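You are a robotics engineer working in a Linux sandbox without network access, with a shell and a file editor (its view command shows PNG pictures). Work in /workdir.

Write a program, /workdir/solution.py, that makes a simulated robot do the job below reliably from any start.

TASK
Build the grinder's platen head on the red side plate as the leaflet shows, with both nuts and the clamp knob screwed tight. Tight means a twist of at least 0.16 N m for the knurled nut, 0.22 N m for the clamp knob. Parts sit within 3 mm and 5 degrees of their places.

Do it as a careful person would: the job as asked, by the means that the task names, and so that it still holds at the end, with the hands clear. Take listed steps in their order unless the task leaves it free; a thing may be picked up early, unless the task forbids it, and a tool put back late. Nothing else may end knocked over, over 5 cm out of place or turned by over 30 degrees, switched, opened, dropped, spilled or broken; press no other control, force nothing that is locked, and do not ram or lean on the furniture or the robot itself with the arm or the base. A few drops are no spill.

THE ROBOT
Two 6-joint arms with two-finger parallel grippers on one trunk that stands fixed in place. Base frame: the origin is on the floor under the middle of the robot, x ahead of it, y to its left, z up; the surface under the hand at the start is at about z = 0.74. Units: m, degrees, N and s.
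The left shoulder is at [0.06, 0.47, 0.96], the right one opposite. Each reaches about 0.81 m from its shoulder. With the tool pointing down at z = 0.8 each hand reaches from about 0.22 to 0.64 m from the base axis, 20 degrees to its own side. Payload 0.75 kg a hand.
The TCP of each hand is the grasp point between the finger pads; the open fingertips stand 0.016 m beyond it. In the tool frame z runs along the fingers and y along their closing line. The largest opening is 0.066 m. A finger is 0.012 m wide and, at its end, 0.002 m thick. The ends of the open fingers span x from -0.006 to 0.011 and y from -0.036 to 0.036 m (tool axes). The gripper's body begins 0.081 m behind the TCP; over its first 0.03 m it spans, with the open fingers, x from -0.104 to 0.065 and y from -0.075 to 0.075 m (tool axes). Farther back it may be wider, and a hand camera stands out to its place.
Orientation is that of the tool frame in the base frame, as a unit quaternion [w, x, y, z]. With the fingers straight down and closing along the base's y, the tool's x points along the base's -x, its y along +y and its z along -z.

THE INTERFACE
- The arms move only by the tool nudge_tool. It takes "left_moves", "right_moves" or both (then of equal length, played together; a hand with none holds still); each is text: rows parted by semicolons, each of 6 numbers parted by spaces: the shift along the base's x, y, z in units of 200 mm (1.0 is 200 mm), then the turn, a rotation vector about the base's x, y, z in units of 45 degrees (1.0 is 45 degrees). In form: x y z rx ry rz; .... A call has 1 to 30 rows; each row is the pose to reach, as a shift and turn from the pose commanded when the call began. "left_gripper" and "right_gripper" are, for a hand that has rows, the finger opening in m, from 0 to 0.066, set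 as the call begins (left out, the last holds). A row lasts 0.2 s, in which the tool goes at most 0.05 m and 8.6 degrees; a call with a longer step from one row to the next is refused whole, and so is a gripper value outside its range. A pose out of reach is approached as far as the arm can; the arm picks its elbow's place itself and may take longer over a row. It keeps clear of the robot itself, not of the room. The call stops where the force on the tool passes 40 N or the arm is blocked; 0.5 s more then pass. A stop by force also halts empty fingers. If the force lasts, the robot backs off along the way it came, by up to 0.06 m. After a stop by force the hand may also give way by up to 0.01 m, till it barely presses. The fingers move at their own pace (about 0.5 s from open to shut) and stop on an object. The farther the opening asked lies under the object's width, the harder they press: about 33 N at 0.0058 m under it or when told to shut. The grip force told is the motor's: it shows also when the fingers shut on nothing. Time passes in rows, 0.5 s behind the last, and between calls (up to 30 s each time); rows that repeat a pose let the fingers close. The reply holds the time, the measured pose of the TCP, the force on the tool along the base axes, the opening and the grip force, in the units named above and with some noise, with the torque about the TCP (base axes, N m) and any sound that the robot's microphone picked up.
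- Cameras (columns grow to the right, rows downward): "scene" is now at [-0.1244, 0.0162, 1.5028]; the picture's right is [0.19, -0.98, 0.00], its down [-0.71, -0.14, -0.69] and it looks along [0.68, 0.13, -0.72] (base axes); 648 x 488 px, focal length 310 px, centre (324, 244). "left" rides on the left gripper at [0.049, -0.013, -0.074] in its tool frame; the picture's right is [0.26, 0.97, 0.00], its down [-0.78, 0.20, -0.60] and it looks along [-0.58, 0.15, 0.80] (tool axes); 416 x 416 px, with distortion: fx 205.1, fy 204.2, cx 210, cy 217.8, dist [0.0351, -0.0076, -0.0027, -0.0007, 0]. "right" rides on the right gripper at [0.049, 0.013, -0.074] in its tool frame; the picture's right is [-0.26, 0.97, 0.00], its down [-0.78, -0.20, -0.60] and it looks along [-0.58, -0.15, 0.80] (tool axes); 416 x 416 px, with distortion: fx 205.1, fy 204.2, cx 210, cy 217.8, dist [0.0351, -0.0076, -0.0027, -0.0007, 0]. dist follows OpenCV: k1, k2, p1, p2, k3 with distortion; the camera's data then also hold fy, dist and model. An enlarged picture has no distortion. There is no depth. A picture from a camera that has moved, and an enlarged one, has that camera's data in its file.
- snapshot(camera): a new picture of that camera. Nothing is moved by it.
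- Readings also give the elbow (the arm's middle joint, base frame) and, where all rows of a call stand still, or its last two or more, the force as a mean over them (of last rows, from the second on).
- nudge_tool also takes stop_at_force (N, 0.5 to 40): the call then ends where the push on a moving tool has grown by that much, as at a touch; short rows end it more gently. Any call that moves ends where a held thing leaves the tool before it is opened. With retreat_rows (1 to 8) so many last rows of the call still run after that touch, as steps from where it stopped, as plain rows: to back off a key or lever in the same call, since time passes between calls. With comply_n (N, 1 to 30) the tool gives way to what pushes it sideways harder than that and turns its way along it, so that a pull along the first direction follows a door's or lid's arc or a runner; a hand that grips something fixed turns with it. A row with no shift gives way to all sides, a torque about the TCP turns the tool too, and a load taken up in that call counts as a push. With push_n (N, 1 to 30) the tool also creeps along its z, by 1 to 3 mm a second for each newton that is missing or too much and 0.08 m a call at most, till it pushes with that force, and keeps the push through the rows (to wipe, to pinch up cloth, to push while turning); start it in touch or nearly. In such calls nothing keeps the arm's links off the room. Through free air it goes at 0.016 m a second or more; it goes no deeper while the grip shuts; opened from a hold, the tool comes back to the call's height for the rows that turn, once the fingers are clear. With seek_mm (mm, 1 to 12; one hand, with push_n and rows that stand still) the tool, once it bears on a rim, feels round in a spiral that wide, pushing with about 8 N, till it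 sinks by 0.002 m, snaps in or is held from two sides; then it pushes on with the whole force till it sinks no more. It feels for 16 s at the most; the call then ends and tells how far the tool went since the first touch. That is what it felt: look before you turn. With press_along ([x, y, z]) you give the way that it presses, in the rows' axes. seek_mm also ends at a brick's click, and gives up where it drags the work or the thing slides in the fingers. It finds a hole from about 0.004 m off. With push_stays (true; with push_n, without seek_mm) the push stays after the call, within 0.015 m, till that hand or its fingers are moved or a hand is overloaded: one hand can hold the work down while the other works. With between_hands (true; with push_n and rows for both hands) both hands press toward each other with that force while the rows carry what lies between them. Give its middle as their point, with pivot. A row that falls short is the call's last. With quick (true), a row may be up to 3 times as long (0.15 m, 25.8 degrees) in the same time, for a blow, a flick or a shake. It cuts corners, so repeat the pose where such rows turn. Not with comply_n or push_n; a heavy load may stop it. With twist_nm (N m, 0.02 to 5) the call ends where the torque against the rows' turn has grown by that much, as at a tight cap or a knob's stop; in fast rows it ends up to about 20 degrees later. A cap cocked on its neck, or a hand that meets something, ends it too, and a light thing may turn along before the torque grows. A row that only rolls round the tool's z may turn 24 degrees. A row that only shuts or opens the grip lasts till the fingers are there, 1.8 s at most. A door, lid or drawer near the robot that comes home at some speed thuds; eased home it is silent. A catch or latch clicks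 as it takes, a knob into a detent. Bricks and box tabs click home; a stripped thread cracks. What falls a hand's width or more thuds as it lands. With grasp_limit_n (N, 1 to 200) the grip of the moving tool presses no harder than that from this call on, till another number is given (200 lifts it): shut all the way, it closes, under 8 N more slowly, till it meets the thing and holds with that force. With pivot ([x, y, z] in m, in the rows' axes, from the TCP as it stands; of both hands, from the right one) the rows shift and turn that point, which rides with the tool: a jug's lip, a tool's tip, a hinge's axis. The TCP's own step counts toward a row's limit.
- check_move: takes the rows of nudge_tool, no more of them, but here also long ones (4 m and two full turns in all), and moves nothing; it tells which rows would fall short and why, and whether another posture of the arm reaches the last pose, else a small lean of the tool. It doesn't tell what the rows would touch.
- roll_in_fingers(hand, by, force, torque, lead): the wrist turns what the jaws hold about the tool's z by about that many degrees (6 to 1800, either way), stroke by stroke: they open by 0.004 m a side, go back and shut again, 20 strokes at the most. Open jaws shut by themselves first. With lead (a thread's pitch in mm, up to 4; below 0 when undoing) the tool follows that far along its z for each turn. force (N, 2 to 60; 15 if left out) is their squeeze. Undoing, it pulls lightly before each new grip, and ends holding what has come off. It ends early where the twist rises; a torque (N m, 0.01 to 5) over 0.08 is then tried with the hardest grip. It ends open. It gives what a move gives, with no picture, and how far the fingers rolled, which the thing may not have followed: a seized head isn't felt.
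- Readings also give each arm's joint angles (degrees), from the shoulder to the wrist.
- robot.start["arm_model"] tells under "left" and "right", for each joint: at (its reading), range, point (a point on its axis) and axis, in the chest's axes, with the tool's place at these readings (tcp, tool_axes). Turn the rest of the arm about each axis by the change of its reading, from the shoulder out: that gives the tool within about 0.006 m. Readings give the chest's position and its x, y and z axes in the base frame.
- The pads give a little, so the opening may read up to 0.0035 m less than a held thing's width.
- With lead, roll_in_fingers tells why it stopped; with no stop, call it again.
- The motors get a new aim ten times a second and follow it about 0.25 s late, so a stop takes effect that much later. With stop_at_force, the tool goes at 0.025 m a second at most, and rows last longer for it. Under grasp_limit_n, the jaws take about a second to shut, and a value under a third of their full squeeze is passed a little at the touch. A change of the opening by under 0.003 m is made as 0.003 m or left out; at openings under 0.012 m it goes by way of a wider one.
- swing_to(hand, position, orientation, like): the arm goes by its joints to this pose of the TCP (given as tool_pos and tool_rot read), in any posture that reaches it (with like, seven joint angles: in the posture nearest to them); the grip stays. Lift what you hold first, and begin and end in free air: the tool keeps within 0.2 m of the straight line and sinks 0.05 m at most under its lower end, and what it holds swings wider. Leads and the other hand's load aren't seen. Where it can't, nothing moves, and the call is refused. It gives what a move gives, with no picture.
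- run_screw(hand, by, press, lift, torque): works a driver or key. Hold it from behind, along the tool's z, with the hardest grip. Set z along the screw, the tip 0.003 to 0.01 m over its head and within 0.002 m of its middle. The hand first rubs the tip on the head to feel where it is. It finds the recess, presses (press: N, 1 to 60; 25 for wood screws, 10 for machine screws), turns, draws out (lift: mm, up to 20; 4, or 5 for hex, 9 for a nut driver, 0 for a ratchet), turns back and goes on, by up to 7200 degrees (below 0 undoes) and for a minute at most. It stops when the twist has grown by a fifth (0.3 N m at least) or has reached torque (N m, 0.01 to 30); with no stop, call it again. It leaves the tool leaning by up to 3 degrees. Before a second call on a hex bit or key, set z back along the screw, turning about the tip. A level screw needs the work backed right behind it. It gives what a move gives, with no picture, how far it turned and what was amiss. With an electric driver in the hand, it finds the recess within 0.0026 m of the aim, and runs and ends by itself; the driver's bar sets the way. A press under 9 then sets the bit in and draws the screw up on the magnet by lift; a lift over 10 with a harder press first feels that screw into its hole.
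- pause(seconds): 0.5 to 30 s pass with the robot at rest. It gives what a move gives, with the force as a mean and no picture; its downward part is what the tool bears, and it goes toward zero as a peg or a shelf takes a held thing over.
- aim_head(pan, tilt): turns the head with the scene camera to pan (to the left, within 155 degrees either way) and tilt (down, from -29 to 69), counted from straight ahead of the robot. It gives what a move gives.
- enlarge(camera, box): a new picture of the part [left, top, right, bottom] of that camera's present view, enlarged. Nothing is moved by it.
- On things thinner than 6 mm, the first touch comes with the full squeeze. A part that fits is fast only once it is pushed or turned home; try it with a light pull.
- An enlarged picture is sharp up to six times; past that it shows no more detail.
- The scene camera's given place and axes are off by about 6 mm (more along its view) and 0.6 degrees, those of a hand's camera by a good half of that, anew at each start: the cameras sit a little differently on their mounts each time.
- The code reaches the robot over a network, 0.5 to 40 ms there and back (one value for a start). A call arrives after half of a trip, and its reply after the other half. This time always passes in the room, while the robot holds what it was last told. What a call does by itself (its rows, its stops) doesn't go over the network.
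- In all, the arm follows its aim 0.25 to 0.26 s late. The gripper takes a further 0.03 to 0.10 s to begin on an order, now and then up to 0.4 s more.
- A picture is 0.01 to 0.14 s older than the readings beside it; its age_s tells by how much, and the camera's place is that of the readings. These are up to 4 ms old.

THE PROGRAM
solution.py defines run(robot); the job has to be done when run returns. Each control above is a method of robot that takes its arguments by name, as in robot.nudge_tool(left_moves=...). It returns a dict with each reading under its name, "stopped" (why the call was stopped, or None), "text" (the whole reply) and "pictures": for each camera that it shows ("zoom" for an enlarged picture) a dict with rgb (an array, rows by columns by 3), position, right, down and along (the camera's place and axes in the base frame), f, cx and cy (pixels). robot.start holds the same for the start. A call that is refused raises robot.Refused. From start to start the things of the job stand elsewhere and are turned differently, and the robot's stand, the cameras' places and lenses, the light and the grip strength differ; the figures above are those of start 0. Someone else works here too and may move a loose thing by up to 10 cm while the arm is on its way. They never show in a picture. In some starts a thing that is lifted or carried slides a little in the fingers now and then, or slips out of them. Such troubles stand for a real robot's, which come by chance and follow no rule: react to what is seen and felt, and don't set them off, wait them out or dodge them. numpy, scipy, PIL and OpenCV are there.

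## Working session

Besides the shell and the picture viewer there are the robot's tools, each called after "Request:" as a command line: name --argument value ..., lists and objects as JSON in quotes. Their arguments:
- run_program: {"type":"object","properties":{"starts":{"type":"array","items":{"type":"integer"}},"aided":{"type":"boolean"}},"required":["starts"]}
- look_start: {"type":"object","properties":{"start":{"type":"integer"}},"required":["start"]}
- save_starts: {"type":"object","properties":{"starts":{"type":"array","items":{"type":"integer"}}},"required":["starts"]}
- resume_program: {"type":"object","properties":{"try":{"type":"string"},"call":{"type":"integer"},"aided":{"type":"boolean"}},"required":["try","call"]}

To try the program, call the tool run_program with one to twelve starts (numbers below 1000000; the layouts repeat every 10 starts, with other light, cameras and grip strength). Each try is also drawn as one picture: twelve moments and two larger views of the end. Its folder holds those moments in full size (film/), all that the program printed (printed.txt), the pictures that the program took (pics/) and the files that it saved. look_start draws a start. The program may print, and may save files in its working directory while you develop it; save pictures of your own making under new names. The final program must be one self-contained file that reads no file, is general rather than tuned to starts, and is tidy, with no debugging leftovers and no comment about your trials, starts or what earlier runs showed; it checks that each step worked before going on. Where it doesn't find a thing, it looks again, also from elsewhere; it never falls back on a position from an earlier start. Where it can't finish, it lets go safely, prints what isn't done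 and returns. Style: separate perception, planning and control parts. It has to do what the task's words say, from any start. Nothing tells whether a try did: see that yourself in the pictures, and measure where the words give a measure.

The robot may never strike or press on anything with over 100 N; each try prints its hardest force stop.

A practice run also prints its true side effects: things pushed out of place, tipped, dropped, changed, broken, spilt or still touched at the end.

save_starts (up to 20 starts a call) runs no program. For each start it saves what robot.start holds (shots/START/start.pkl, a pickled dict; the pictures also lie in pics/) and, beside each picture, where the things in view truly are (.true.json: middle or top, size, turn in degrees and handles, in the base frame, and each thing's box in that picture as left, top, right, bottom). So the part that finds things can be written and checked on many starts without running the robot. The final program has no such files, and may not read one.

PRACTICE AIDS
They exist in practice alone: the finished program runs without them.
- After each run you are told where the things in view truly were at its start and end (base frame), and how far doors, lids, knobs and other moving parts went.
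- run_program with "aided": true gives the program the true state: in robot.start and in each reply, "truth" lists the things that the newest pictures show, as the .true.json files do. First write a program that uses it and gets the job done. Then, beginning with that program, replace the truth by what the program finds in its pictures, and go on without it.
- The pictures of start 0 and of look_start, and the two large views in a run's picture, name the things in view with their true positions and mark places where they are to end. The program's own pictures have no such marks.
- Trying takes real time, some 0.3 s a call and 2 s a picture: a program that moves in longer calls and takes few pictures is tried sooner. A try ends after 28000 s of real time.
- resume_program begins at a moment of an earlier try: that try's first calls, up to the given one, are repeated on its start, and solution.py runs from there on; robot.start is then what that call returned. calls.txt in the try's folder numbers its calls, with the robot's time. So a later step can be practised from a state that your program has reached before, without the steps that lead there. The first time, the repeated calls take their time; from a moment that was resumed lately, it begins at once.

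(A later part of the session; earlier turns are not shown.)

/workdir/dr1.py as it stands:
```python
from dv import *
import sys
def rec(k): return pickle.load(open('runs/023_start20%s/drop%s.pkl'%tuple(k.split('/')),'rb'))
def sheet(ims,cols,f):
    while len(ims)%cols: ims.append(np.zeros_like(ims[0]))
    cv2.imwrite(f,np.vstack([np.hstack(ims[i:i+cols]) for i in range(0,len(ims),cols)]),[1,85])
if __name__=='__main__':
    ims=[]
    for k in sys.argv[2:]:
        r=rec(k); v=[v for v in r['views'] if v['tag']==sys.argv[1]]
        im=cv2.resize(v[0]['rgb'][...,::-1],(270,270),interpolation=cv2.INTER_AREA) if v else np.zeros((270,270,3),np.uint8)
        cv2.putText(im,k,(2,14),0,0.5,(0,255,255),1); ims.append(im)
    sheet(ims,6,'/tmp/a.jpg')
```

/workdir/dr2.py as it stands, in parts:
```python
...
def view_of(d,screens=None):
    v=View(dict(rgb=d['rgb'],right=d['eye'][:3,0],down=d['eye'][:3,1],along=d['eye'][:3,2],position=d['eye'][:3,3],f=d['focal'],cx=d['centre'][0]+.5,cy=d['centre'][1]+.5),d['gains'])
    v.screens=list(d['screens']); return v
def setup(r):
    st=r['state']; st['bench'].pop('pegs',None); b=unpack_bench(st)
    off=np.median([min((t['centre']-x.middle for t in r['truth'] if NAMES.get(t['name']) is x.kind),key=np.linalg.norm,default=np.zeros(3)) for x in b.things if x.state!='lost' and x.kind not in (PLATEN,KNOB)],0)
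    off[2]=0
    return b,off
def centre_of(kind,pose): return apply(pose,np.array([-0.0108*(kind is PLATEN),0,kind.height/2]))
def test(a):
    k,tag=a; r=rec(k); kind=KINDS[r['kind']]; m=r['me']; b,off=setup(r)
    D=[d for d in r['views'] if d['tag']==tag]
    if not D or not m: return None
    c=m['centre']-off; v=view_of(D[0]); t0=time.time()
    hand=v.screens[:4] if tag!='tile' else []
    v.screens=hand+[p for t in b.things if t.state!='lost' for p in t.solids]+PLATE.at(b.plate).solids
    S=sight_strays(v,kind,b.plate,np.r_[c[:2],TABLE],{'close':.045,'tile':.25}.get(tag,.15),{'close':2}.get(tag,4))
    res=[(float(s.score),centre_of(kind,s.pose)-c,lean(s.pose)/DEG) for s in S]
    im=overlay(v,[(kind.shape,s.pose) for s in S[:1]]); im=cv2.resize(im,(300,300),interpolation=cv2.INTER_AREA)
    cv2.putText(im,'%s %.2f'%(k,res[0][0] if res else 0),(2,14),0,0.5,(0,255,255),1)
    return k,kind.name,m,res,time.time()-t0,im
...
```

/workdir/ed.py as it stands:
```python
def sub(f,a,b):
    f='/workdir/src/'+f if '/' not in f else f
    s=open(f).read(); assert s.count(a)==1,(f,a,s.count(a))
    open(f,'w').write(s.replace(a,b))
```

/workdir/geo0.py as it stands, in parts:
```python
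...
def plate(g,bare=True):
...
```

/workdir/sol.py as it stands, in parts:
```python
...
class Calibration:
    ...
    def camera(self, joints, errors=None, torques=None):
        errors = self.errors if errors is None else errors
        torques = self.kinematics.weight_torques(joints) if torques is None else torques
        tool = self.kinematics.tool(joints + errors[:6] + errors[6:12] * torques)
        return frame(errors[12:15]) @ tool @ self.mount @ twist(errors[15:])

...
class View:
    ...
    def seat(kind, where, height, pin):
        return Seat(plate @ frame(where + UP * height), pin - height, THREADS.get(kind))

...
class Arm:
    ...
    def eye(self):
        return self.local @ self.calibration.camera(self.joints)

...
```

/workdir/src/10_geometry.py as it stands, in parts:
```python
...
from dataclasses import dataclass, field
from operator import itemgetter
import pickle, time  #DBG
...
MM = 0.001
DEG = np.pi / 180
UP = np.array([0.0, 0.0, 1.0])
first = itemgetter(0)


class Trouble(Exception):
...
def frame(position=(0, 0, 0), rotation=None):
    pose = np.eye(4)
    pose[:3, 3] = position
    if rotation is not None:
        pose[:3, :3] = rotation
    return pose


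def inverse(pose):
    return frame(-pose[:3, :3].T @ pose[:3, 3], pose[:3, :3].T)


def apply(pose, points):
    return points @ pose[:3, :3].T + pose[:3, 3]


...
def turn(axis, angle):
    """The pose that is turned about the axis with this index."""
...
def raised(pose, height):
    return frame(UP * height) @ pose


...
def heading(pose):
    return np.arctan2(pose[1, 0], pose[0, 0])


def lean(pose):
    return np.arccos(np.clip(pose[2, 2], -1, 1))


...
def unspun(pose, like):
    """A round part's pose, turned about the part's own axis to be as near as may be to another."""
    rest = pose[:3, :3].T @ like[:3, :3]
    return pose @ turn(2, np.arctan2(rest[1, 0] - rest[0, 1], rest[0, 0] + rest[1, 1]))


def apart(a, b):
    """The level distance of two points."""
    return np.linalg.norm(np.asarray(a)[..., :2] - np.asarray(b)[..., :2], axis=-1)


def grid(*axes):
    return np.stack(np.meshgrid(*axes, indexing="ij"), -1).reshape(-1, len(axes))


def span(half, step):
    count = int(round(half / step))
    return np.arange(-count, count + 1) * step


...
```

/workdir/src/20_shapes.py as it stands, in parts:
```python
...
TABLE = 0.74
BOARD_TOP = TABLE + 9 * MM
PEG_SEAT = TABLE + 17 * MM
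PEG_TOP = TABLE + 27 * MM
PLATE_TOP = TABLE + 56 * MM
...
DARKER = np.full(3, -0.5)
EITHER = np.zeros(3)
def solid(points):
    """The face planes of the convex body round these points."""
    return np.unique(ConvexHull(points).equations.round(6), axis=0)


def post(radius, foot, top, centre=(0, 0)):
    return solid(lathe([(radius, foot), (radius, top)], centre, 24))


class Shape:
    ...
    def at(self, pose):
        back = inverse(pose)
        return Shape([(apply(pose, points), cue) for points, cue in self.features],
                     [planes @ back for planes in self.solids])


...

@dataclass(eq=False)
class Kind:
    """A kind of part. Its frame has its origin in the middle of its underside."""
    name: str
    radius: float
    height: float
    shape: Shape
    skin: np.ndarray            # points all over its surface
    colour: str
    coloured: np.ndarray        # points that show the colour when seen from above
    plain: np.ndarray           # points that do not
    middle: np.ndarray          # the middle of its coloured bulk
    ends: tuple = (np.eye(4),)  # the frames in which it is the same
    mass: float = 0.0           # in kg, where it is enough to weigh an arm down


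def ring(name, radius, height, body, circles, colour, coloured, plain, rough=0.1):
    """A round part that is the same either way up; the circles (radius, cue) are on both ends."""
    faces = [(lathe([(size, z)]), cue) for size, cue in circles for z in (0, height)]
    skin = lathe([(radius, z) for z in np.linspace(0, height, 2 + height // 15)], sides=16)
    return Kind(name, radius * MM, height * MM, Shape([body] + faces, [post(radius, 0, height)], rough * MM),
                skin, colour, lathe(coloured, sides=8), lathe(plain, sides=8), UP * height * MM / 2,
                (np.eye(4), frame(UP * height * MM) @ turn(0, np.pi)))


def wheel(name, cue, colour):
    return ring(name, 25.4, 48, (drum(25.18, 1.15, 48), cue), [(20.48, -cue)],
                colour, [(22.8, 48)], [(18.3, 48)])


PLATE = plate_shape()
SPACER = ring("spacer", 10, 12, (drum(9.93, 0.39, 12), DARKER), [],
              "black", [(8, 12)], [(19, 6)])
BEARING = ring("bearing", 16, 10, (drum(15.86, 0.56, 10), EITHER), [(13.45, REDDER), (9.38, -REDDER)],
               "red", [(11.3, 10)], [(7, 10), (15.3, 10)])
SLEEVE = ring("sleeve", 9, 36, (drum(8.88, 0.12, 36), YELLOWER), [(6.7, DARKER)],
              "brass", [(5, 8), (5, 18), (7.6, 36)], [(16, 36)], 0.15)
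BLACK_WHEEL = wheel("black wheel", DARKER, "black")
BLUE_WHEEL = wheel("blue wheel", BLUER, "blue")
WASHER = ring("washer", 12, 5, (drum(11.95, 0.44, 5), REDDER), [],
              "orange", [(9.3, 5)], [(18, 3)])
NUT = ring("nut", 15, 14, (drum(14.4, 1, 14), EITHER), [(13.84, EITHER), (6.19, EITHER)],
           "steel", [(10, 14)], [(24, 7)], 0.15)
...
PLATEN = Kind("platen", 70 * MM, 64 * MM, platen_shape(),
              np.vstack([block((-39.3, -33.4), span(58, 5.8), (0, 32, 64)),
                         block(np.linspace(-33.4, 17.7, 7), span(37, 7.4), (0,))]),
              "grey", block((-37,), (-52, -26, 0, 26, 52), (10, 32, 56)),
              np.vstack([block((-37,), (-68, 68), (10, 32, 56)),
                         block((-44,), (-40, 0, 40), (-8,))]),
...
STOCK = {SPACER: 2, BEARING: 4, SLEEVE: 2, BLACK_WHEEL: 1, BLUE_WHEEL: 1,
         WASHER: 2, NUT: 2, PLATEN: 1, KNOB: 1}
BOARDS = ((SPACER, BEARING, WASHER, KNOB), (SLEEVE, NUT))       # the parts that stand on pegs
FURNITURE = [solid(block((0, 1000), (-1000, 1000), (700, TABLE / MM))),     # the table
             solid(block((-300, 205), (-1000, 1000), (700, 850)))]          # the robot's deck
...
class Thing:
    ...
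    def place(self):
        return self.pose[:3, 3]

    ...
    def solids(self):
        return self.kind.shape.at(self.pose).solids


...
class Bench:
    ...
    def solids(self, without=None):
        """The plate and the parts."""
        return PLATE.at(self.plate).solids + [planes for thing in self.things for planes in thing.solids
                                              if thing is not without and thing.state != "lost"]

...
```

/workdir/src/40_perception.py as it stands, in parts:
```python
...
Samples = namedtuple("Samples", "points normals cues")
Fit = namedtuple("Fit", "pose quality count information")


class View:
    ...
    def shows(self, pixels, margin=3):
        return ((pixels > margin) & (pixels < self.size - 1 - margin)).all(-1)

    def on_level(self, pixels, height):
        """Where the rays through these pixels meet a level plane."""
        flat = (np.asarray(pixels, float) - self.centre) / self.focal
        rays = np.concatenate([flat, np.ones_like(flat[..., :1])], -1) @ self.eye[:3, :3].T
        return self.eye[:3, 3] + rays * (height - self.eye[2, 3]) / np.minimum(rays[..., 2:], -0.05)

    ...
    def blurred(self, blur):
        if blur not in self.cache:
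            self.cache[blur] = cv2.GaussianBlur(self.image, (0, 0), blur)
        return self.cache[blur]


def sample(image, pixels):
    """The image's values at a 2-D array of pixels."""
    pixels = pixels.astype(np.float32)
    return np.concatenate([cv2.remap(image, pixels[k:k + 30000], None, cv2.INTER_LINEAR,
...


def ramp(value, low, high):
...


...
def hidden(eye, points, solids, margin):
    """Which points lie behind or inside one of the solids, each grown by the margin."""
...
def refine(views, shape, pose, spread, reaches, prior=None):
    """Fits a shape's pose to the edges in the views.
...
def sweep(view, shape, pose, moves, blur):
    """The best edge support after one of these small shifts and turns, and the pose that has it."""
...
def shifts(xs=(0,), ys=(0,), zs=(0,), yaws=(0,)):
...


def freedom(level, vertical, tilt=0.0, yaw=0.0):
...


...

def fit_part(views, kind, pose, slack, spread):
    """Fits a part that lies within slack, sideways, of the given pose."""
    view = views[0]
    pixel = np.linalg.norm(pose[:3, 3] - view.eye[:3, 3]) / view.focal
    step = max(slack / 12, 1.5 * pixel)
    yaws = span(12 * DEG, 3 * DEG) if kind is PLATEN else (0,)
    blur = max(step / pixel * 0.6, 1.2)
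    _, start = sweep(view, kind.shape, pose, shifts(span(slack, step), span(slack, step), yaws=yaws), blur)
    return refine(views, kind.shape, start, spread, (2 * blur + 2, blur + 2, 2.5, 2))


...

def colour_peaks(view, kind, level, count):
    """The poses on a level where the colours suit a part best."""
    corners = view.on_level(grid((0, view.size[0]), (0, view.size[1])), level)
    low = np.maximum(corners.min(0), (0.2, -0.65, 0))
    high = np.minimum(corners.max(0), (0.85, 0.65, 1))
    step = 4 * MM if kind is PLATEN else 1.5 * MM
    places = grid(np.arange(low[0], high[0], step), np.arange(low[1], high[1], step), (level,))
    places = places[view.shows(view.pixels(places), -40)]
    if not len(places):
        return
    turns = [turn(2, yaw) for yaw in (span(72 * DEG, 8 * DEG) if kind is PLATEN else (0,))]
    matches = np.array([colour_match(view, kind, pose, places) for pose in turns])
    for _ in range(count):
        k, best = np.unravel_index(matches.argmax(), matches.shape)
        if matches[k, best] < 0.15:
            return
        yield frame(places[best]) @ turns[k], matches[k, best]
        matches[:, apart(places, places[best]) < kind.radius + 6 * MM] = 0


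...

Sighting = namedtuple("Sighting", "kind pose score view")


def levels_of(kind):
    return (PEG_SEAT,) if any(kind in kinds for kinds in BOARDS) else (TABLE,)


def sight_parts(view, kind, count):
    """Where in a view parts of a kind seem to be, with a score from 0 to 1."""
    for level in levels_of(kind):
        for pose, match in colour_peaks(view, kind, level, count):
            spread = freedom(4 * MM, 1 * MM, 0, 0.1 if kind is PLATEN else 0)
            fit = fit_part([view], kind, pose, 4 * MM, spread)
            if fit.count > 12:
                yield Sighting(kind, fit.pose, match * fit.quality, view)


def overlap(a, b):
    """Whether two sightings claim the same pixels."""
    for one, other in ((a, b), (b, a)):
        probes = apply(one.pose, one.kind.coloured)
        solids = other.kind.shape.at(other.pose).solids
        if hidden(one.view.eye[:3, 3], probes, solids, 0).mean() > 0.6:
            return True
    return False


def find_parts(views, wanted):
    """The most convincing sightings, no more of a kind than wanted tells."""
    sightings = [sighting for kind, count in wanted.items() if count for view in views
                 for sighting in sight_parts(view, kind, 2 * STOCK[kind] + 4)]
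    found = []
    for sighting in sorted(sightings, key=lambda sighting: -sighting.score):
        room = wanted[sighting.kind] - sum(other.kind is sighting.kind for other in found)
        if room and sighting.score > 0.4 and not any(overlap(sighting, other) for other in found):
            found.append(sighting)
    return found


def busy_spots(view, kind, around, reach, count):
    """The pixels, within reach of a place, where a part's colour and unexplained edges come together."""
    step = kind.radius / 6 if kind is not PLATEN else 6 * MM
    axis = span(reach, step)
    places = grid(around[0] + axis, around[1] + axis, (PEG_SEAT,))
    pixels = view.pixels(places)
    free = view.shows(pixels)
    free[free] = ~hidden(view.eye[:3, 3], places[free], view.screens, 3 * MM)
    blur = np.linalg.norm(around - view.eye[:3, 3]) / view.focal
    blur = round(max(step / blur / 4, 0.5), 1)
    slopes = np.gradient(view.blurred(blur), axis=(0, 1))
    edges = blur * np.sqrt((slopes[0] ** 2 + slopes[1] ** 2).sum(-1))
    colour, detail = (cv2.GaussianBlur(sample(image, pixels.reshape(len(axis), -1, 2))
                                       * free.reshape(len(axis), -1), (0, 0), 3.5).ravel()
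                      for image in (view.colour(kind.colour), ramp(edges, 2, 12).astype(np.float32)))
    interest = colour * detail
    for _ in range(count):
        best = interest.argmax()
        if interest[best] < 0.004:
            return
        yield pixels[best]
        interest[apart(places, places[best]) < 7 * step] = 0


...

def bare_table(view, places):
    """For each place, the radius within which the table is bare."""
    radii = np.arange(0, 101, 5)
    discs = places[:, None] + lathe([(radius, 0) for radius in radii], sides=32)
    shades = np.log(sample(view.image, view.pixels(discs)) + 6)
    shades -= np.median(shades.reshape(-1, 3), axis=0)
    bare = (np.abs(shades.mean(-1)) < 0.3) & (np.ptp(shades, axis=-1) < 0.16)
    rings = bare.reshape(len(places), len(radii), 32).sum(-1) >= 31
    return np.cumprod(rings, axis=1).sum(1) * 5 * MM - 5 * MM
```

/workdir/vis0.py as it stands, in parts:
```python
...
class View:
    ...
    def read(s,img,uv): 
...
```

View /tmp/a.jpg

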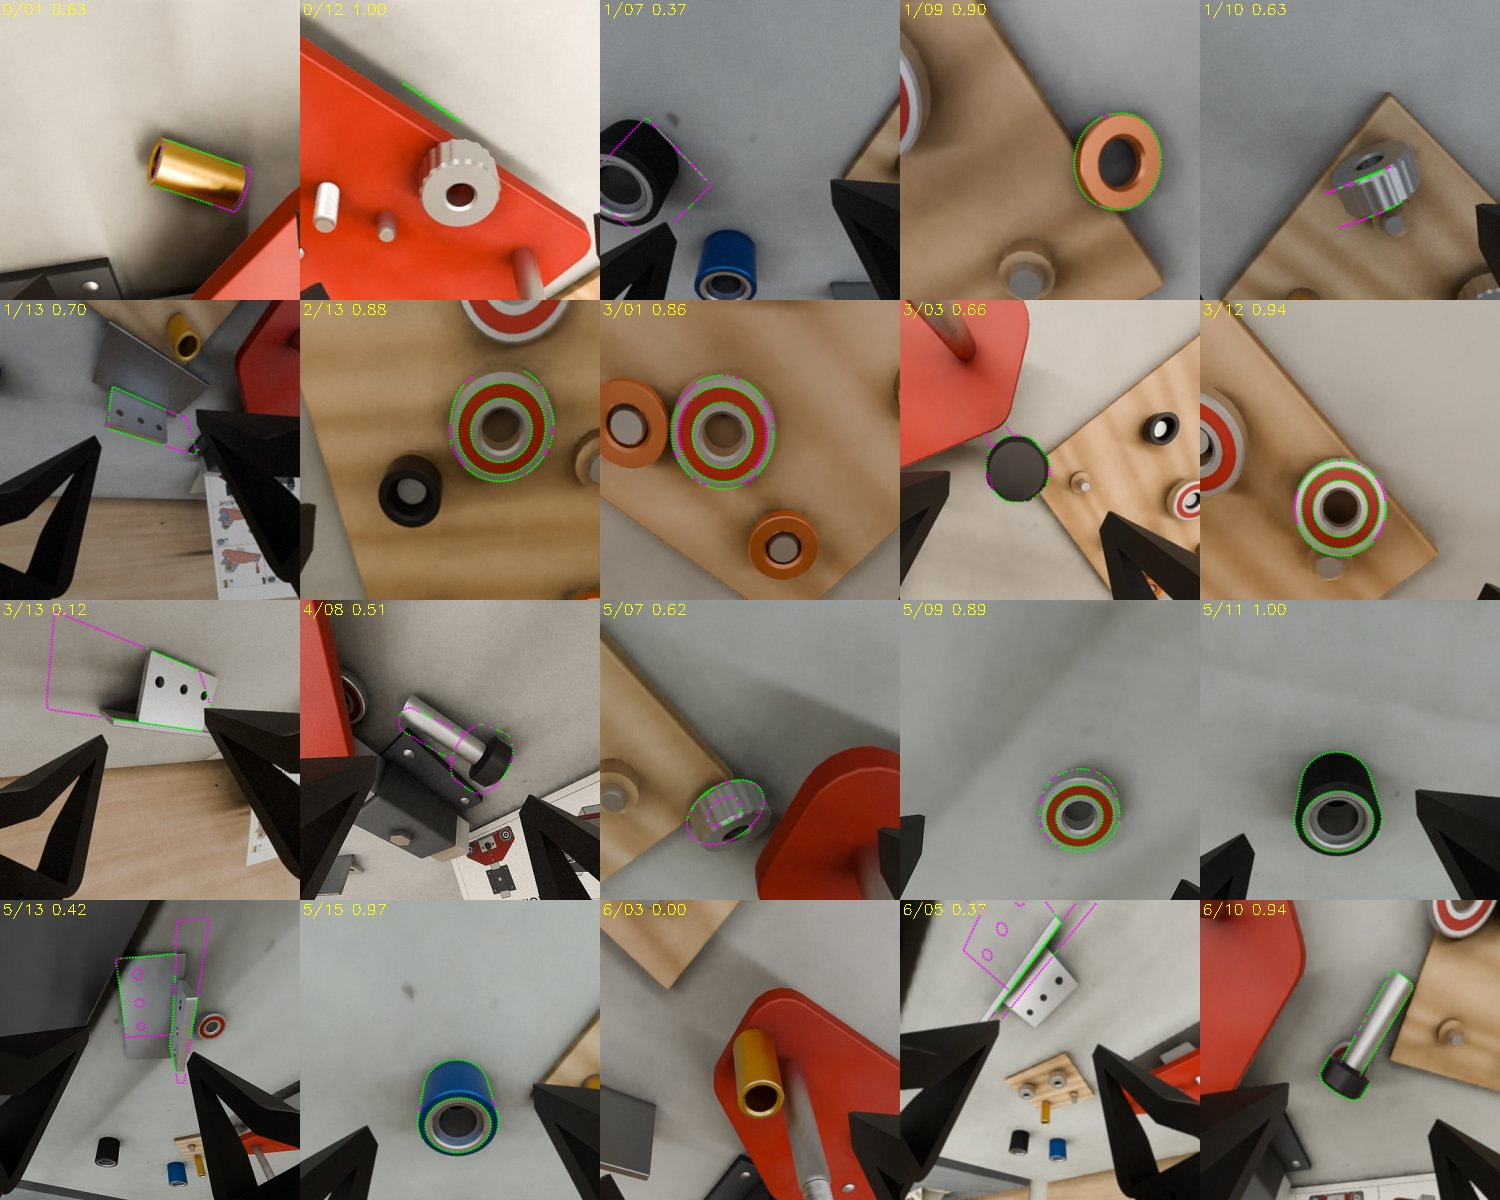

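```bash
cd /workdir && cat > /tmp/e.py <<'EOF'
from ed import sub
sub('20_shapes.py','''[planes @ back for planes in self.solids])''','''[planes @ back for planes in self.solids], self.rough)''')
sub('20_shapes.py','''[(13.84, EITHER), (6.19, EITHER)]''','''[(13.84, EITHER), (6.19, DARKER)]''')
f='/workdir/src/40_perception.py'
s=open(f).read()
i=s.index('def busy_spots'); j=s.index('def bare_table')
s=s[:i]+'''def busy_spots(view, kind, around, reach):
    """Level places within reach where a part's colour and unexplained edges come together."""
    step = min(kind.radius, 36 * MM) / 6
    axis = span(reach, step)
    places = around + grid(axis, axis, (0,))
    pixels = view.pixels(places)
    free = view.shows(pixels)
    free[free] = ~hidden(view.eye[:3, 3], places[free], view.screens, 3 * MM)
    blur = round(max(step * view.focal / np.linalg.norm(around - view.eye[:3, 3]) / 4, 0.5), 1)
    slopes = np.gradient(view.blurred(blur), axis=(0, 1))
    edges = ramp(blur * np.sqrt((slopes[0] ** 2 + slopes[1] ** 2).sum(-1)), 2, 12).astype(np.float32)
    colour, detail = (cv2.GaussianBlur(sample(image, pixels.reshape(len(axis), -1, 2))
                                       * free.reshape(len(axis), -1), (0, 0), 3.5).ravel()
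                      for image in (view.colour(kind.colour), edges))
    interest = colour * detail
    while interest.max() > 0.004:
        best = interest.argmax()
        yield places[best]
        interest[apart(places, places[best]) < 7 * step] = 0


def postures(kind):
    """The turns in which a dropped part may come to rest."""
    if kind is PLATEN:
        return [turn(2, yaw) for yaw in np.arange(0, 360, 10) * DEG]
    return [turn(2, 2 * np.pi * k / count) @ turn(1, tilt * DEG)
            for tilt, count in ((0, 1), (22, 7), (45, 13), (68, 17), (85, 29)) for k in range(count)]


def likeness(view, kind, pose):
    """How far a part in this pose would be in view and have its colour, from 0 to 1."""
    pixels = view.pixels(np.array([apply(pose @ end, kind.coloured) for end in kind.ends]))
    colour = sample(view.colour(kind.colour), pixels).mean(1).max()
    skin = apply(pose, kind.skin[::3])
    shown = view.shows(view.pixels(skin)) & ~hidden(view.eye[:3, 3], skin, view.screens, -1 * MM)
    return ramp(colour, 0.1, 0.6) * ramp(shown.mean(), 0.2, 0.8)


def fit_stray(view, kind, place, levels):
    """The best sighting of a part that shows at about this place, in any posture."""
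    step, pixel, centring = min(kind.radius, 40 * MM) / 8, view.pixels(place), frame(-kind.middle)
    shape, tilting = kind.shape.at(centring), 8 * DEG * (kind is not PLATEN)
    blur = round(max(0.7 * step * view.focal / np.linalg.norm(place - view.eye[:3, 3]), 1.2), 1)

    def best_of(poses, moves, count):
        swept = [sweep(view, shape, pose, moves, blur) for pose in poses]
        rated = [(support * likeness(view, kind, pose @ centring), pose) for support, pose in swept]
        return [pose for _, pose in sorted(rated, key=first, reverse=True)[:count]]

    poses = [frame(view.on_level(pixel, level - apply(posture @ centring, kind.skin)[:, 2].min())) @ posture
             for level in levels for posture in postures(kind)]
    poses = best_of(poses, shifts(span(8 * step, step), span(8 * step, step)), 14)
    near, lean_by = (-step, 0, step), np.unique([-tilting, 0, tilting])
    poses = best_of(poses, grid(near, near, (-5 * MM, 0, 5 * MM), lean_by, lean_by, span(8 * DEG, 4 * DEG)), 7)
    sightings = []
    for pose in poses:
        fit = refine([view], shape, pose, freedom(5 * MM, 5 * MM, tilting, 8 * DEG),
                     (2 * blur + 2, 2 * blur + 2, blur + 2, blur + 1, 2.5, 2))
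        pose = fit.pose @ centring
        sunk = TABLE - apply(pose, kind.skin)[:, 2].min() > 10 * MM
        score = fit.quality * likeness(view, kind, pose) * ramp(fit.count, 10, 25) * (not sunk)
        sightings.append(Sighting(kind, pose, score, view))
    return max(sightings, key=lambda sighting: sighting.score)


def sight_strays(view, kind, plate, around, reach, count):
    """Sightings of a part in any posture, on the table, a board or the plate; the best first."""
    sightings = [fit_stray(view, kind, place, (TABLE, TABLE + 13 * MM)) for place in
                 islice(busy_spots(view, kind, np.r_[around[:2], PEG_SEAT], reach), count)]
    high = busy_spots(view, kind, np.r_[around[:2], PLATE_TOP + 10 * MM], reach + 20 * MM)
    top = PLATE.at(plate).solids[:1]
    on_plate = (place for place in islice(high, 30) if hidden(place - UP, place[None], top, 5 * MM)[0])
    sightings += [fit_stray(view, kind, place, (PLATE_TOP,)) for place in islice(on_plate, count)]
    return sorted(sightings, key=lambda sighting: -sighting.score)


'''+s[j:]
open(f,'w').write(s)
sub('10_geometry.py','from operator import','from itertools import islice\nfrom operator import')
s=open('/workdir/dr2.py').read()
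i=s.index('    off=np.median'); j=s.index('    return b,off')
s=s[:i]+"    off=np.array([.49,.1*(b.plate[1,3]>.05),PLATE_TOP])-b.plate[:3,3]\n"+s[j:]
open('/workdir/dr2.py','w').write(s)
EOF
PYTHONPATH=. python3 /tmp/e.py; python3 build.py; export OMP_NUM_THREADS=1 OPENBLAS_NUM_THREADS=1; time python3 dr2.py close
```

```text
0/12 nut t 0 [('0.65', [3, 2, 6], 77), ('0.59', [-3, -4, 4], 2)]
0/14 nut t 137 [('0.70', [6, -7, 5], 58), ('0.65', [-3, -19, 17], 94)]
1/01 bearing t 0 [('0.95', [1, 1, -2], 8), ('0.94', [1, 1, -2], 8)]
1/07 black wheel t 0 []
1/13 platen t 80 [('0.68', [57, 11, -3], 0), ('0.64', [46, 9, 6], 0)]
3/01 bearing t 0 [('0.86', [0, 1, -3], 9), ('0.85', [0, 1, -3], 8)]
3/12 bearing t 17 [('0.94', [-1, 2, -1], 29), ('0.93', [-1, 2, 0], 29)]
3/13 platen t 133 [('0.22', [-17, -30, 37], 0), ('0.12', [-13, -10, 22], 0)]
5/07 nut t 149 [('0.60', [7, 8, 5], 71), ('0.59', [-3, 4, 16], 69)]
5/13 platen t 90 [('0.31', [46, -17, -4], 0), ('0.26', [58, 19, -1], 0)]
6/05 platen t 0 [('0.40', [-45, 21, -7], 0), ('0.38', [2, -2, -6], 0)]
6/10 clamp knob t 74 [('0.57', [0, 1, 2], 75), ('0.55', [0, 1, 2], 77)]
7/03 nut t 0 [('0.79', [0, -1, 12], 75), ('0.79', [0, -1, 11], 75)]
7/05 clamp knob t 0 [('0.98', [5, 0, 1], 13), ('0.97', [5, 0, 2], 13)]
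9/09 washer t 0 [('0.65', [-4, -5, -1], 29), ('0.65', [-4, -5, -2], 37)]
42 of 56 time 2.2648852297237942 
lowest [(0.57, '6/10', 'clamp'), (0.71, '6/13', 'beari'), (0.72, '3/03', 'clamp'), (0.82, '0/01', 'sleev'), (0.82, '0/13', 'beari'), (0.83, '1/10', 'nut'), (0.83, '6/03', 'sleev'), (0.84, '3/15', 'black')] 
false [(0.68, '1/13', 'plate'), (0.67, '7/03', 'nut'), (0.64, '1/13', 'plate'), (0.61, '7/03', 'nut'), (0.58, '0/12', 'nut'), (0.57, '0/12', 'nut')]
real	1m5.530s
user	2m3.299s
sys	0m3.409s
```

View /tmp/a.jpg

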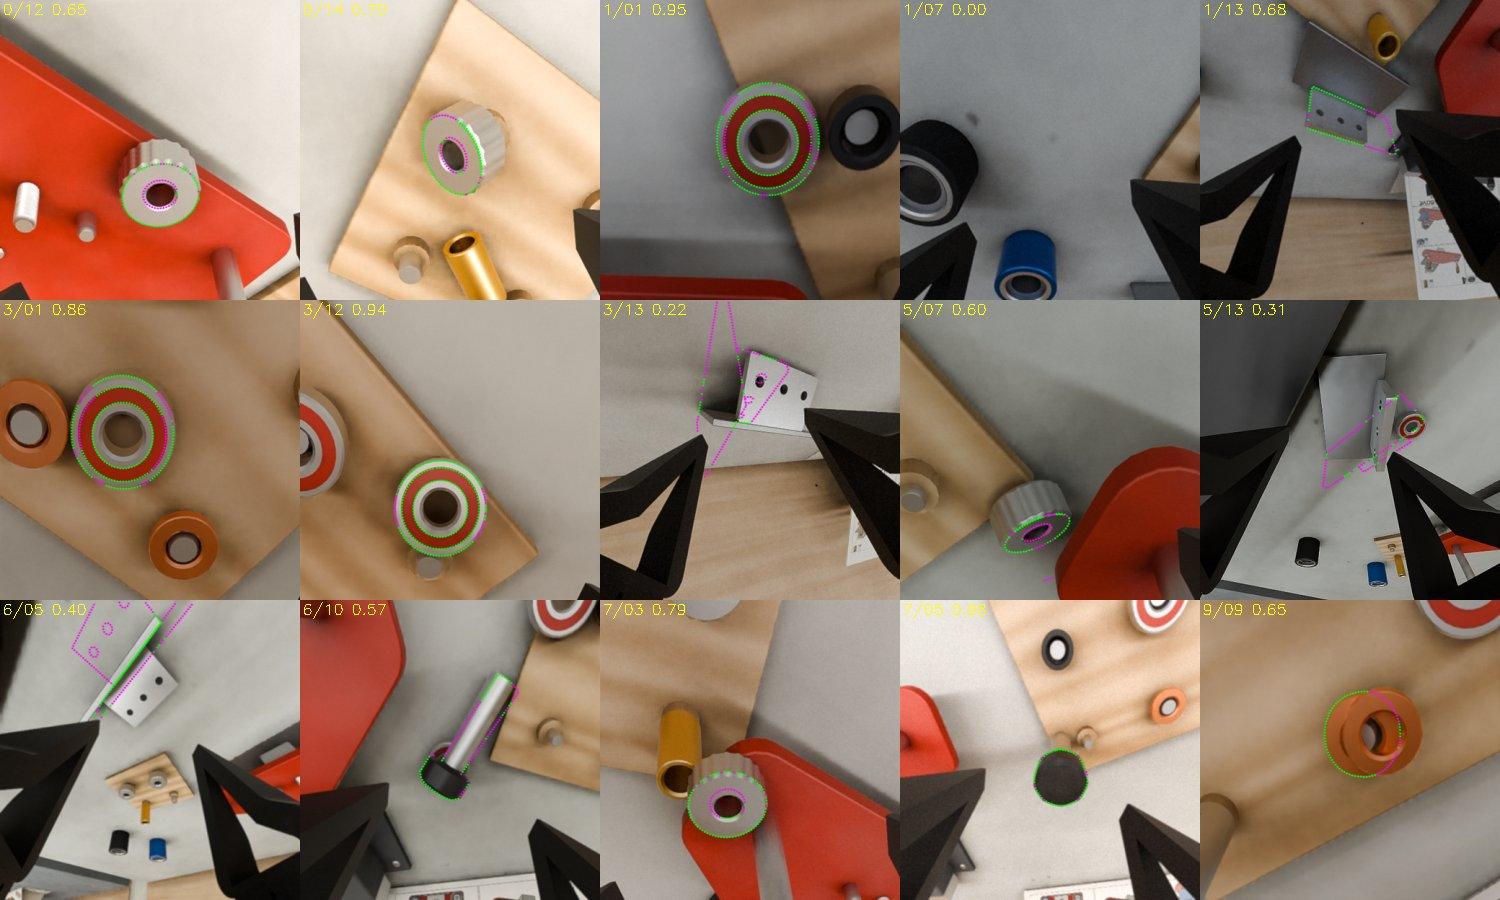

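```bash
cd /workdir && python3 - <<'EOF'
from dr2 import *
ims=[]
for k in ('1/11','3/11','4/10','9/14','7/03','5/07','6/00','8/01'):
    r=rec(k); b,off=setup(r); d=[d for d in r['views'] if d['tag']=='close'][0]; v=view_of(d)
    u=v.pixels(r['me']['centre']-off+UP*.004).astype(int); im=cv2.copyMakeBorder(d['rgb'][...,::-1],100,100,100,100,0)[u[1]+20:u[1]+180,u[0]+20:u[0]+180]
    ims.append(cv2.resize(im,(360,360),interpolation=cv2.INTER_CUBIC))
sheet(ims,4,'/tmp/a.jpg')
EOF
```

```text
(no output)
```

View /tmp/a.jpg

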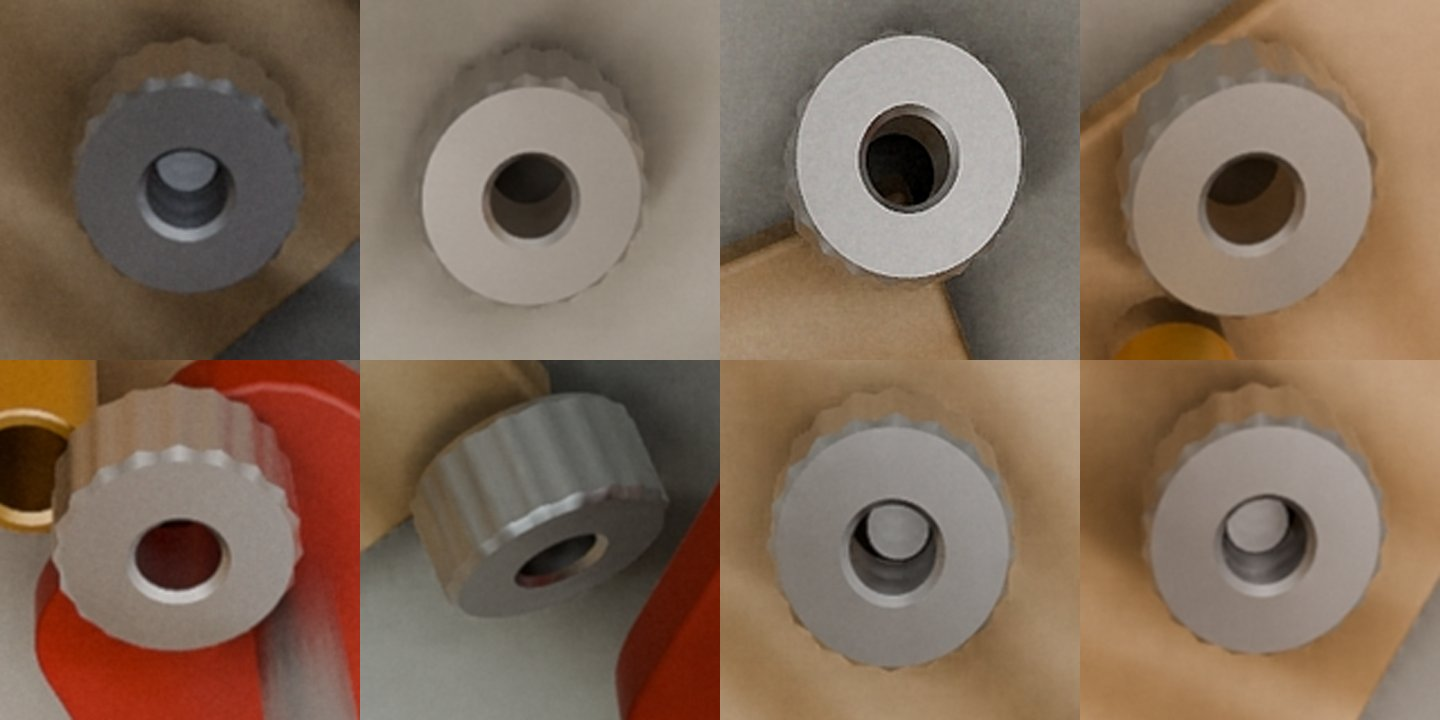

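```bash
cd /workdir && cp -r src src_023 && cat > /tmp/e.py <<'EOF'
from ed import sub
sub('20_shapes.py','''[(13.84, EITHER), (6.19, DARKER)]''','''[(13.84, EITHER), (6.19, EITHER)]''')
f='/workdir/src/20_shapes.py'
s=open(f).read()
i=s.index('@dataclass(eq=False)\nclass Thing')
s=s[:i]+'''@dataclass(eq=False)
class Thing:
    kind: Kind
    pose: np.ndarray
    state: str = "loose"        # or "fitted", or "lost": then the pose is only a guess

    @property
    def place(self):
        return self.pose[:3, 3]

    @property
    def middle(self):
        return apply(self.pose, self.kind.middle)

    @property
    def skin(self):
        return apply(self.pose, self.kind.skin)

    @property
    def solids(self):
        return self.kind.shape.at(self.pose).solids

    @property
    def leaning(self):
        return lean(self.pose) > 4 * DEG


@dataclass
class Bench:
    """What is known of the plate, the peg boards and the parts."""
    plate: np.ndarray
    things: list = field(default_factory=list)
    boards: list = field(default_factory=list)      # the solids of the boards and their pegs
    free_spots: np.ndarray = None       # rows of x, y and the radius of bare table round them
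    misses: list = field(default_factory=list)      # the hand's poses at grasps that failed

    def having(self, state, kind=None):
        return [thing for thing in self.things if thing.state == state and kind in (None, thing.kind)]

    def add_boards(self):
        """Notes the boards and their pegs, from the parts that stand on them."""
        for kinds in BOARDS:
            pegs = np.float32([thing.place[:2] / MM for thing in self.having("loose") if thing.kind in kinds])
            if len(pegs):
                middle, size, angle = cv2.minAreaRect(pegs)
                corners = cv2.boxPoints((middle, tuple(side + 62 for side in size), angle))
                self.boards.append(solid(np.array([(*corner * MM, z) for corner in corners
                                                   for z in (TABLE, BOARD_TOP)])))
                self.boards += [post(6, BOARD_TOP / MM, PEG_TOP / MM, peg) for peg in pegs]

    def fixture(self):
        """The plate with the parts that are on it, in the plate's frame."""
        return sum((thing.kind.shape.at(inverse(self.plate) @ thing.pose)
                    for thing in self.having("fitted")), PLATE)

    def over_plate(self, place):
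        return (PLATE.solids[0] @ inverse(self.plate) @ np.r_[place[:2], PLATE_TOP - 5 * MM, 1]).max() < 5 * MM

    def screens(self, without=None):
        """The solids that may hide a part from a camera."""
        return PLATE.at(self.plate).solids + [planes for thing in self.things for planes in thing.solids
                                              if thing is not without and thing.state != "lost"]

    def obstacles(self, without=None):
        return (PLATE.at(self.plate).solids + self.boards + FURNITURE
                + [planes for thing in self.things for planes in thing.solids if thing is not without])
'''
open(f,'w').write(s)

f='/workdir/src/40_perception.py'
s=open(f).read()
s=s.replace('''Fit = namedtuple("Fit", "pose quality count information")
''','''Fit = namedtuple("Fit", "pose quality count information")
Sighting = namedtuple("Sighting", "kind pose score view")
''').replace('''Sighting = namedtuple("Sighting", "kind pose score view")


def levels_of(kind):
    return (PEG_SEAT,) if any(kind in kinds for kinds in BOARDS) else (TABLE,)


''','')
i=s.index('def fit_part('); j=s.index('def colour_peaks')
s=s[:i]+s[j:]
i=s.index('def sight_parts'); j=s.index('def overlap')
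s=s[:i]+'''def tint(view, kind, pose):
    """Whether a part in this pose would have its colour, from 0 to 1."""
    pixels = view.pixels(np.array([apply(pose @ end, kind.coloured) for end in kind.ends]))
    return ramp(sample(view.colour(kind.any_side), pixels).mean(1).max(), 0.1, 0.5)


def fit_part(view, kind, pose, moves, spread):
    """The sighting of a part that is near the given pose, after about one of these moves."""
    size = np.linalg.norm(pose[:3, 3] - view.eye[:3, 3]) / view.focal
    blur = round(max(np.abs(moves[:, :2]).max() / size / 20, 1.2), 1)
    _, start = sweep(view, kind.shape, pose, moves, blur)
    fit = refine([view], kind.shape, start, spread, (2 * blur + 2, blur + 2, 2.5, 2))
    score = fit.quality * tint(view, kind, fit.pose) * ramp(fit.count, 8, 20)
    return Sighting(kind, fit.pose if kind is PLATEN else unspun(fit.pose, pose), score, view)


def nearby(kind, slack):
    """The moves of a part that is up to slack off sideways."""
    near = span(slack, max(slack / 12, 0.5 * MM))
    return shifts(near, near, yaws=span(12 * DEG, 3 * DEG) if kind is PLATEN else (0,))


def fit_on_pin(view, kind, seat, reach):
    """The sighting of a part that may be anywhere on its pin, up to reach above its seat."""
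    near = span(2 * MM, 1 * MM)
    return max((fit_part(view, kind, raised(seat, height), shifts(near, near, span(4 * MM, 1 * MM)),
                         freedom(2 * MM, 4 * MM, 3 * DEG, 1 * DEG))
                for height in np.arange(0, reach + 4 * MM, 7 * MM)), key=by_score)


def sight_parts(view, kind, count):
    """Sightings of parts that stand as they are laid out: on their pegs or on the table."""
    level = PEG_SEAT if any(kind in kinds for kinds in BOARDS) else TABLE
    for pose, match in colour_peaks(view, kind, level, count):
        sighting = fit_part(view, kind, pose, nearby(kind, 4 * MM), freedom(4 * MM, 1 * MM, 0, 6 * DEG))
        yield sighting._replace(score=match * sighting.score)


'''+s[j:]
i=s.index('def find_parts'); j=s.index('def busy_spots')
s=s[:i]+'''def find_parts(views):
    """The most convincing sightings, no more of a kind than there are."""
    sightings = [sighting for kind, count in STOCK.items() for view in views
                 for sighting in sight_parts(view, kind, 2 * count + 3)]
    found = []
    for sighting in sorted(sightings, key=by_score, reverse=True):
        room = STOCK[sighting.kind] - sum(other.kind is sighting.kind for other in found)
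        if room and sighting.score > 0.4 and not any(overlap(sighting, other) for other in found):
            found.append(sighting)
    return found


'''+s[j:]
s=s.replace('for image in (view.colour(kind.colour), edges))','for image in (view.colour(kind.any_side), edges))')
i=s.index('def likeness'); j=s.index('def bare_table')
s=s[:i]+'''def plausibility(view, kind, pose):
    """From 0 to 1: is a part in this pose in view, and clear of the table and of other things?"""
    skin = apply(pose, kind.skin[::3])
    shown = view.shows(view.pixels(skin)) & ~hidden(view.eye[:3, 3], skin, view.screens, -1 * MM)
    depth = max(-(skin @ planes[:, :3].T + planes[:, 3]).max(1).min() for planes in view.screens + FURNITURE)
    return ramp(shown.mean(), 0.2, 0.7) * ramp(depth, 12 * MM, 5 * MM)


def refit_stray(view, kind, pose, slack):
    """Sightings of a part near this pose. One that may as well stand upright is taken to do so."""
    guesses = [(pose, 8 * DEG, 0.88)] * (kind is not PLATEN)
    if lean(pose) < 25 * DEG:
        guesses.append((frame(apply(pose, kind.middle)) @ turn(2, heading(pose)) @ frame(-kind.middle), 0, 1))
    sightings = []
    for guess, tilt, prior in guesses:
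        seen = fit_part(view, kind, guess, nearby(kind, slack), freedom(5 * MM, 5 * MM, tilt, 8 * DEG))
        sightings.append(seen._replace(score=prior * seen.score * plausibility(view, kind, seen.pose)))
    return max(sightings, key=by_score)


def fit_stray(view, kind, place, levels):
    """Sightings, in different postures, of a part that shows at about this place."""
    step, pixel, centring = min(kind.radius, 40 * MM) / 8, view.pixels(place), frame(-kind.middle)
    shape, lean_by = kind.shape.at(centring), (0,) if kind is PLATEN else span(8 * DEG, 8 * DEG)
    blur = round(max(0.7 * step * view.focal / np.linalg.norm(place - view.eye[:3, 3]), 1.2), 1)

    def best_of(poses, moves, count, unlike):
        swept = [sweep(view, shape, pose, moves, blur) for pose in poses]
        rated = [(support * tint(view, kind, pose @ centring) * plausibility(view, kind, pose @ centring), pose)
                 for support, pose in swept]
        chosen, axis = [], 0 if kind is PLATEN else 2
        for _, pose in sorted(rated, key=first, reverse=True):
            if all(pose[:3, axis] @ other[:3, axis] < np.cos(unlike) for other in chosen):
                chosen.append(pose)
        return chosen[:count]

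    poses = [frame(view.on_level(pixel, level - apply(posture @ centring, kind.skin)[:, 2].min())) @ posture
             for level in levels for posture in postures(kind)]
    poses = best_of(poses, shifts(span(8 * step, step), span(8 * step, step)), 14, 2 * DEG)
    near = span(step, step)
    poses = best_of(poses, grid(near, near, span(8 * MM, 4 * MM), lean_by, lean_by, span(8 * DEG, 4 * DEG)),
                    6, 12 * DEG)
    return [refit_stray(view, kind, pose @ centring, 2 * step) for pose in poses]


def sight_strays(view, kind, bench, around, reach, count):
    """Sightings of a part in any posture, on the table, a board or the plate; the best first."""
    low = busy_spots(view, kind, np.r_[around[:2], PEG_SEAT], reach)
    high = busy_spots(view, kind, np.r_[around[:2], PLATE_TOP + 10 * MM], reach + 20 * MM)
    spots = ([(place, (TABLE, TABLE + 13 * MM)) for place in islice(low, count)]
             + [(place, (PLATE_TOP,)) for place in islice(filter(bench.over_plate, islice(high, 30)), count)])
    return sorted((sighting for spot in spots for sighting in fit_stray(view, kind, *spot)),
                  key=by_score, reverse=True)


'''+s[j:]
open(f,'w').write(s)
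sub('20_shapes.py','''    mass: float = 0.0           # in kg, where it is enough to weigh an arm down
''','''    mass: float = 0.0           # in kg, where it is enough to weigh an arm down

    @property
    def any_side(self):
        """Its colour from wherever it is seen: steel is a darker grey only from the front."""
        return "steel" if self.colour == "grey" else self.colour
''')
sub('10_geometry.py','from operator import itemgetter','from operator import attrgetter, itemgetter')
sub('10_geometry.py','first = itemgetter(0)\n','first = itemgetter(0)\nby_score = attrgetter("score")\n')
s=open('/workdir/dr2.py').read()
s=s.replace('kind,b.plate,np','kind,b,np')
open('/workdir/dr2.py','w').write(s)
EOF
PYTHONPATH=. python3 /tmp/e.py; python3 build.py; export OMP_NUM_THREADS=1 OPENBLAS_NUM_THREADS=1; time python3 dr2.py close
```

```text
1/07 black wheel t 0 []
1/10 nut t 90 [('0.62', [4, 0, 11], 66), ('0.57', [7, 2, 3], 64)]
1/13 platen t 80 [('0.68', [56, 11, -2], 0), ('0.67', [47, 11, 6], 0)]
3/12 bearing t 17 [('0.82', [-1, 2, 0], 28), ('0.82', [-3, 2, 1], 16)]
3/13 platen t 133 [('0.61', [65, -13, 37], 0), ('0.54', [16, -5, 40], 0)]
4/08 clamp knob t 82 [('0.53', [-6, 2, 8], 83), ('0.48', [0, -2, 7], 86)]
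5/07 nut t 149 [('0.56', [-7, -3, 10], 94), ('0.56', [-8, -3, 12], 83)]
5/13 platen t 90 [('0.31', [61, 5, -4], 0), ('0.31', [55, -6, 2], 0)]
6/10 clamp knob t 74 [('0.51', [0, 1, 2], 73), ('0.49', [1, 3, 2], 85)]
7/03 nut t 0 [('0.84', [-5, -5, 8], 0), ('0.82', [-1, -1, 2], 0)]
9/09 washer t 0 [('0.58', [-4, -5, 0], 28), ('0.57', [-4, -5, -1], 29)]
46 of 56 time 2.6074595791952953 
lowest [(0.51, '6/10', 'clamp'), (0.68, '1/08', 'clamp'), (0.71, '0/13', 'beari'), (0.74, '0/01', 'sleev'), (0.74, '3/15', 'black'), (0.75, '0/14', 'nut'), (0.75, '6/13', 'beari'), (0.76, '8/11', 'sleev')] 
false [(0.69, '7/03', 'nut'), (0.68, '1/13', 'plate'), (0.67, '1/13', 'plate'), (0.64, '7/03', 'nut'), (0.61, '3/13', 'plate'), (0.61, '0/12', 'nut')]
real	1m15.641s
user	2m23.364s
sys	0m2.478s
```

```bash
cd /workdir && export OMP_NUM_THREADS=1 OPENBLAS_NUM_THREADS=1; cp /tmp/a.jpg /tmp/b.jpg; time python3 dr2.py tile | cut -c1-220;  time python3 dr2.py wide150 | cut -c1-220
```

```text
0/01 sleeve t 90 [('0.35', [-76, 14, 1], 87), ('0.33', [-76, 14, 2], 91)]
1/10 nut t 90 [('0.83', [-3, 130, 4], 54), ('0.81', [-4, 128, 4], 54)]
2/13 bearing t 0 [('0.48', [238, 16, 16], 75), ('0.48', [253, 21, 1], 45)]
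3/07 blue wheel t 90 []
3/13 platen t 133 [('0.66', [-10, 4, 28], 0), ('0.64', [-7, -2, 25], 0)]
4/01 bearing t 180 [('0.48', [197, 61, 27], 50), ('0.46', [216, 66, 10], 44)]
4/13 platen t 133 [('0.69', [-8, -7, 22], 0), ('0.68', [-8, -7, 22], 0)]
5/07 nut t 149 [('0.86', [-120, 22, -1], 0), ('0.81', [-123, 23, 4], 0)]
5/09 bearing t 0 [('0.98', [-13, -1, 23], 0), ('0.98', [-9, -1, 16], 0)]
5/13 platen t 90 [('0.43', [214, -116, 23], 0), ('0.36', [36, 34, 8], 0)]
6/10 clamp knob t 74 [('0.58', [8, -137, 52], 97), ('0.56', [13, -137, 48], 87)]
6/13 bearing t 180 [('0.93', [-6, 104, 13], 0), ('0.91', [-5, 105, 12], 0)]
8/04 clamp knob t 82 [('0.63', [-10, -107, 55], 91), ('0.54', [142, 24, 24], 0)]
46 of 59 time 4.515476283380541 
lowest [(0.67, '1/13', 'plate'), (0.72, '8/15', 'space'), (0.74, '7/03', 'nut'), (0.75, '0/14', 'nut'), (0.75, '1/08', 'clamp'), (0.77, '4/08', 'clamp'), (0.79, '0/13', 'beari'), (0.79, '7/08', 'beari')] 
false [(0.93, '6/13', 'beari'), (0.91, '6/13', 'beari'), (0.91, '6/13', 'beari'), (0.91, '6/13', 'beari'), (0.91, '6/13', 'beari'), (0.91, '5/09', 'beari')]
0/14 nut t 137 [('0.73', [139, 50, 2], 72), ('0.70', [68, 146, -11], 64)]
1/09 washer t 151 [('0.12', [-3, 1, 7], 33), ('0.11', [-3, 1, 7], 33)]
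1/13 platen t 80 [('0.56', [123, 168, 3], 0), ('0.55', [52, 11, 5], 0)]
2/02 spacer t 90 [('0.00', [136, -136, -12], 54), ('0.00', [136, -138, -11], 43)]
3/13 platen t 133 [('0.59', [-23, -13, 38], 0), ('0.58', [-19, 9, 42], 0)]
4/01 bearing t 180 [('0.47', [5, -37, 60], 17), ('0.41', [6, -50, 56], 15)]
4/13 platen t 133 [('0.52', [-16, 3, 31], 0), ('0.47', [12, -17, 32], 0)]
5/07 nut t 149 [('0.88', [50, 100, 58], 53), ('0.83', [51, 108, 55], 56)]
5/13 platen t 90 [('0.45', [178, 97, 17], 0), ('0.44', [190, 77, 7], 0)]
6/13 bearing t 180 [('0.81', [-2, 105, 9], 0), ('0.58', [3, 102, 6], 53)]
7/03 nut t 0 [('0.88', [83, 117, 12], 48), ('0.72', [155, 73, -35], 93)]
7/10 spacer t 90 [('0.59', [0, -1, -5], 89), ('0.59', [-1, 0, 1], 66)]
8/15 spacer t 90 [('0.17', [63, -43, 48], 55), ('0.10', [67, -44, 45], 48)]
9/09 washer t 0 [('0.27', [-3, 1, 4], 0), ('0.27', [-3, 1, 4], 0)]
47 of 58 time 3.4802764078666426 
lowest [(0.12, '1/09', 'washe'), (0.27, '9/09', 'washe'), (0.59, '7/10', 'space'), (0.6, '3/12', 'beari'), (0.63, '6/10', 'clamp'), (0.68, '8/04', 'clamp'), (0.69, '0/06', 'sleev'), (0.72, '1/08', 'clamp')] 
false [(1.0, '2/13', 'beari'), (1.0, '2/13', 'beari'), (1.0, '2/13', 'beari'), (1.0, '2/13', 'beari'), (1.0, '2/13', 'beari'), (0.88, '7/03', 'nut')]
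real	2m15.959s
user	4m22.545s
sys	0m2.146s

real	1m43.638s
user	3m19.488s
sys	0m1.373s
```

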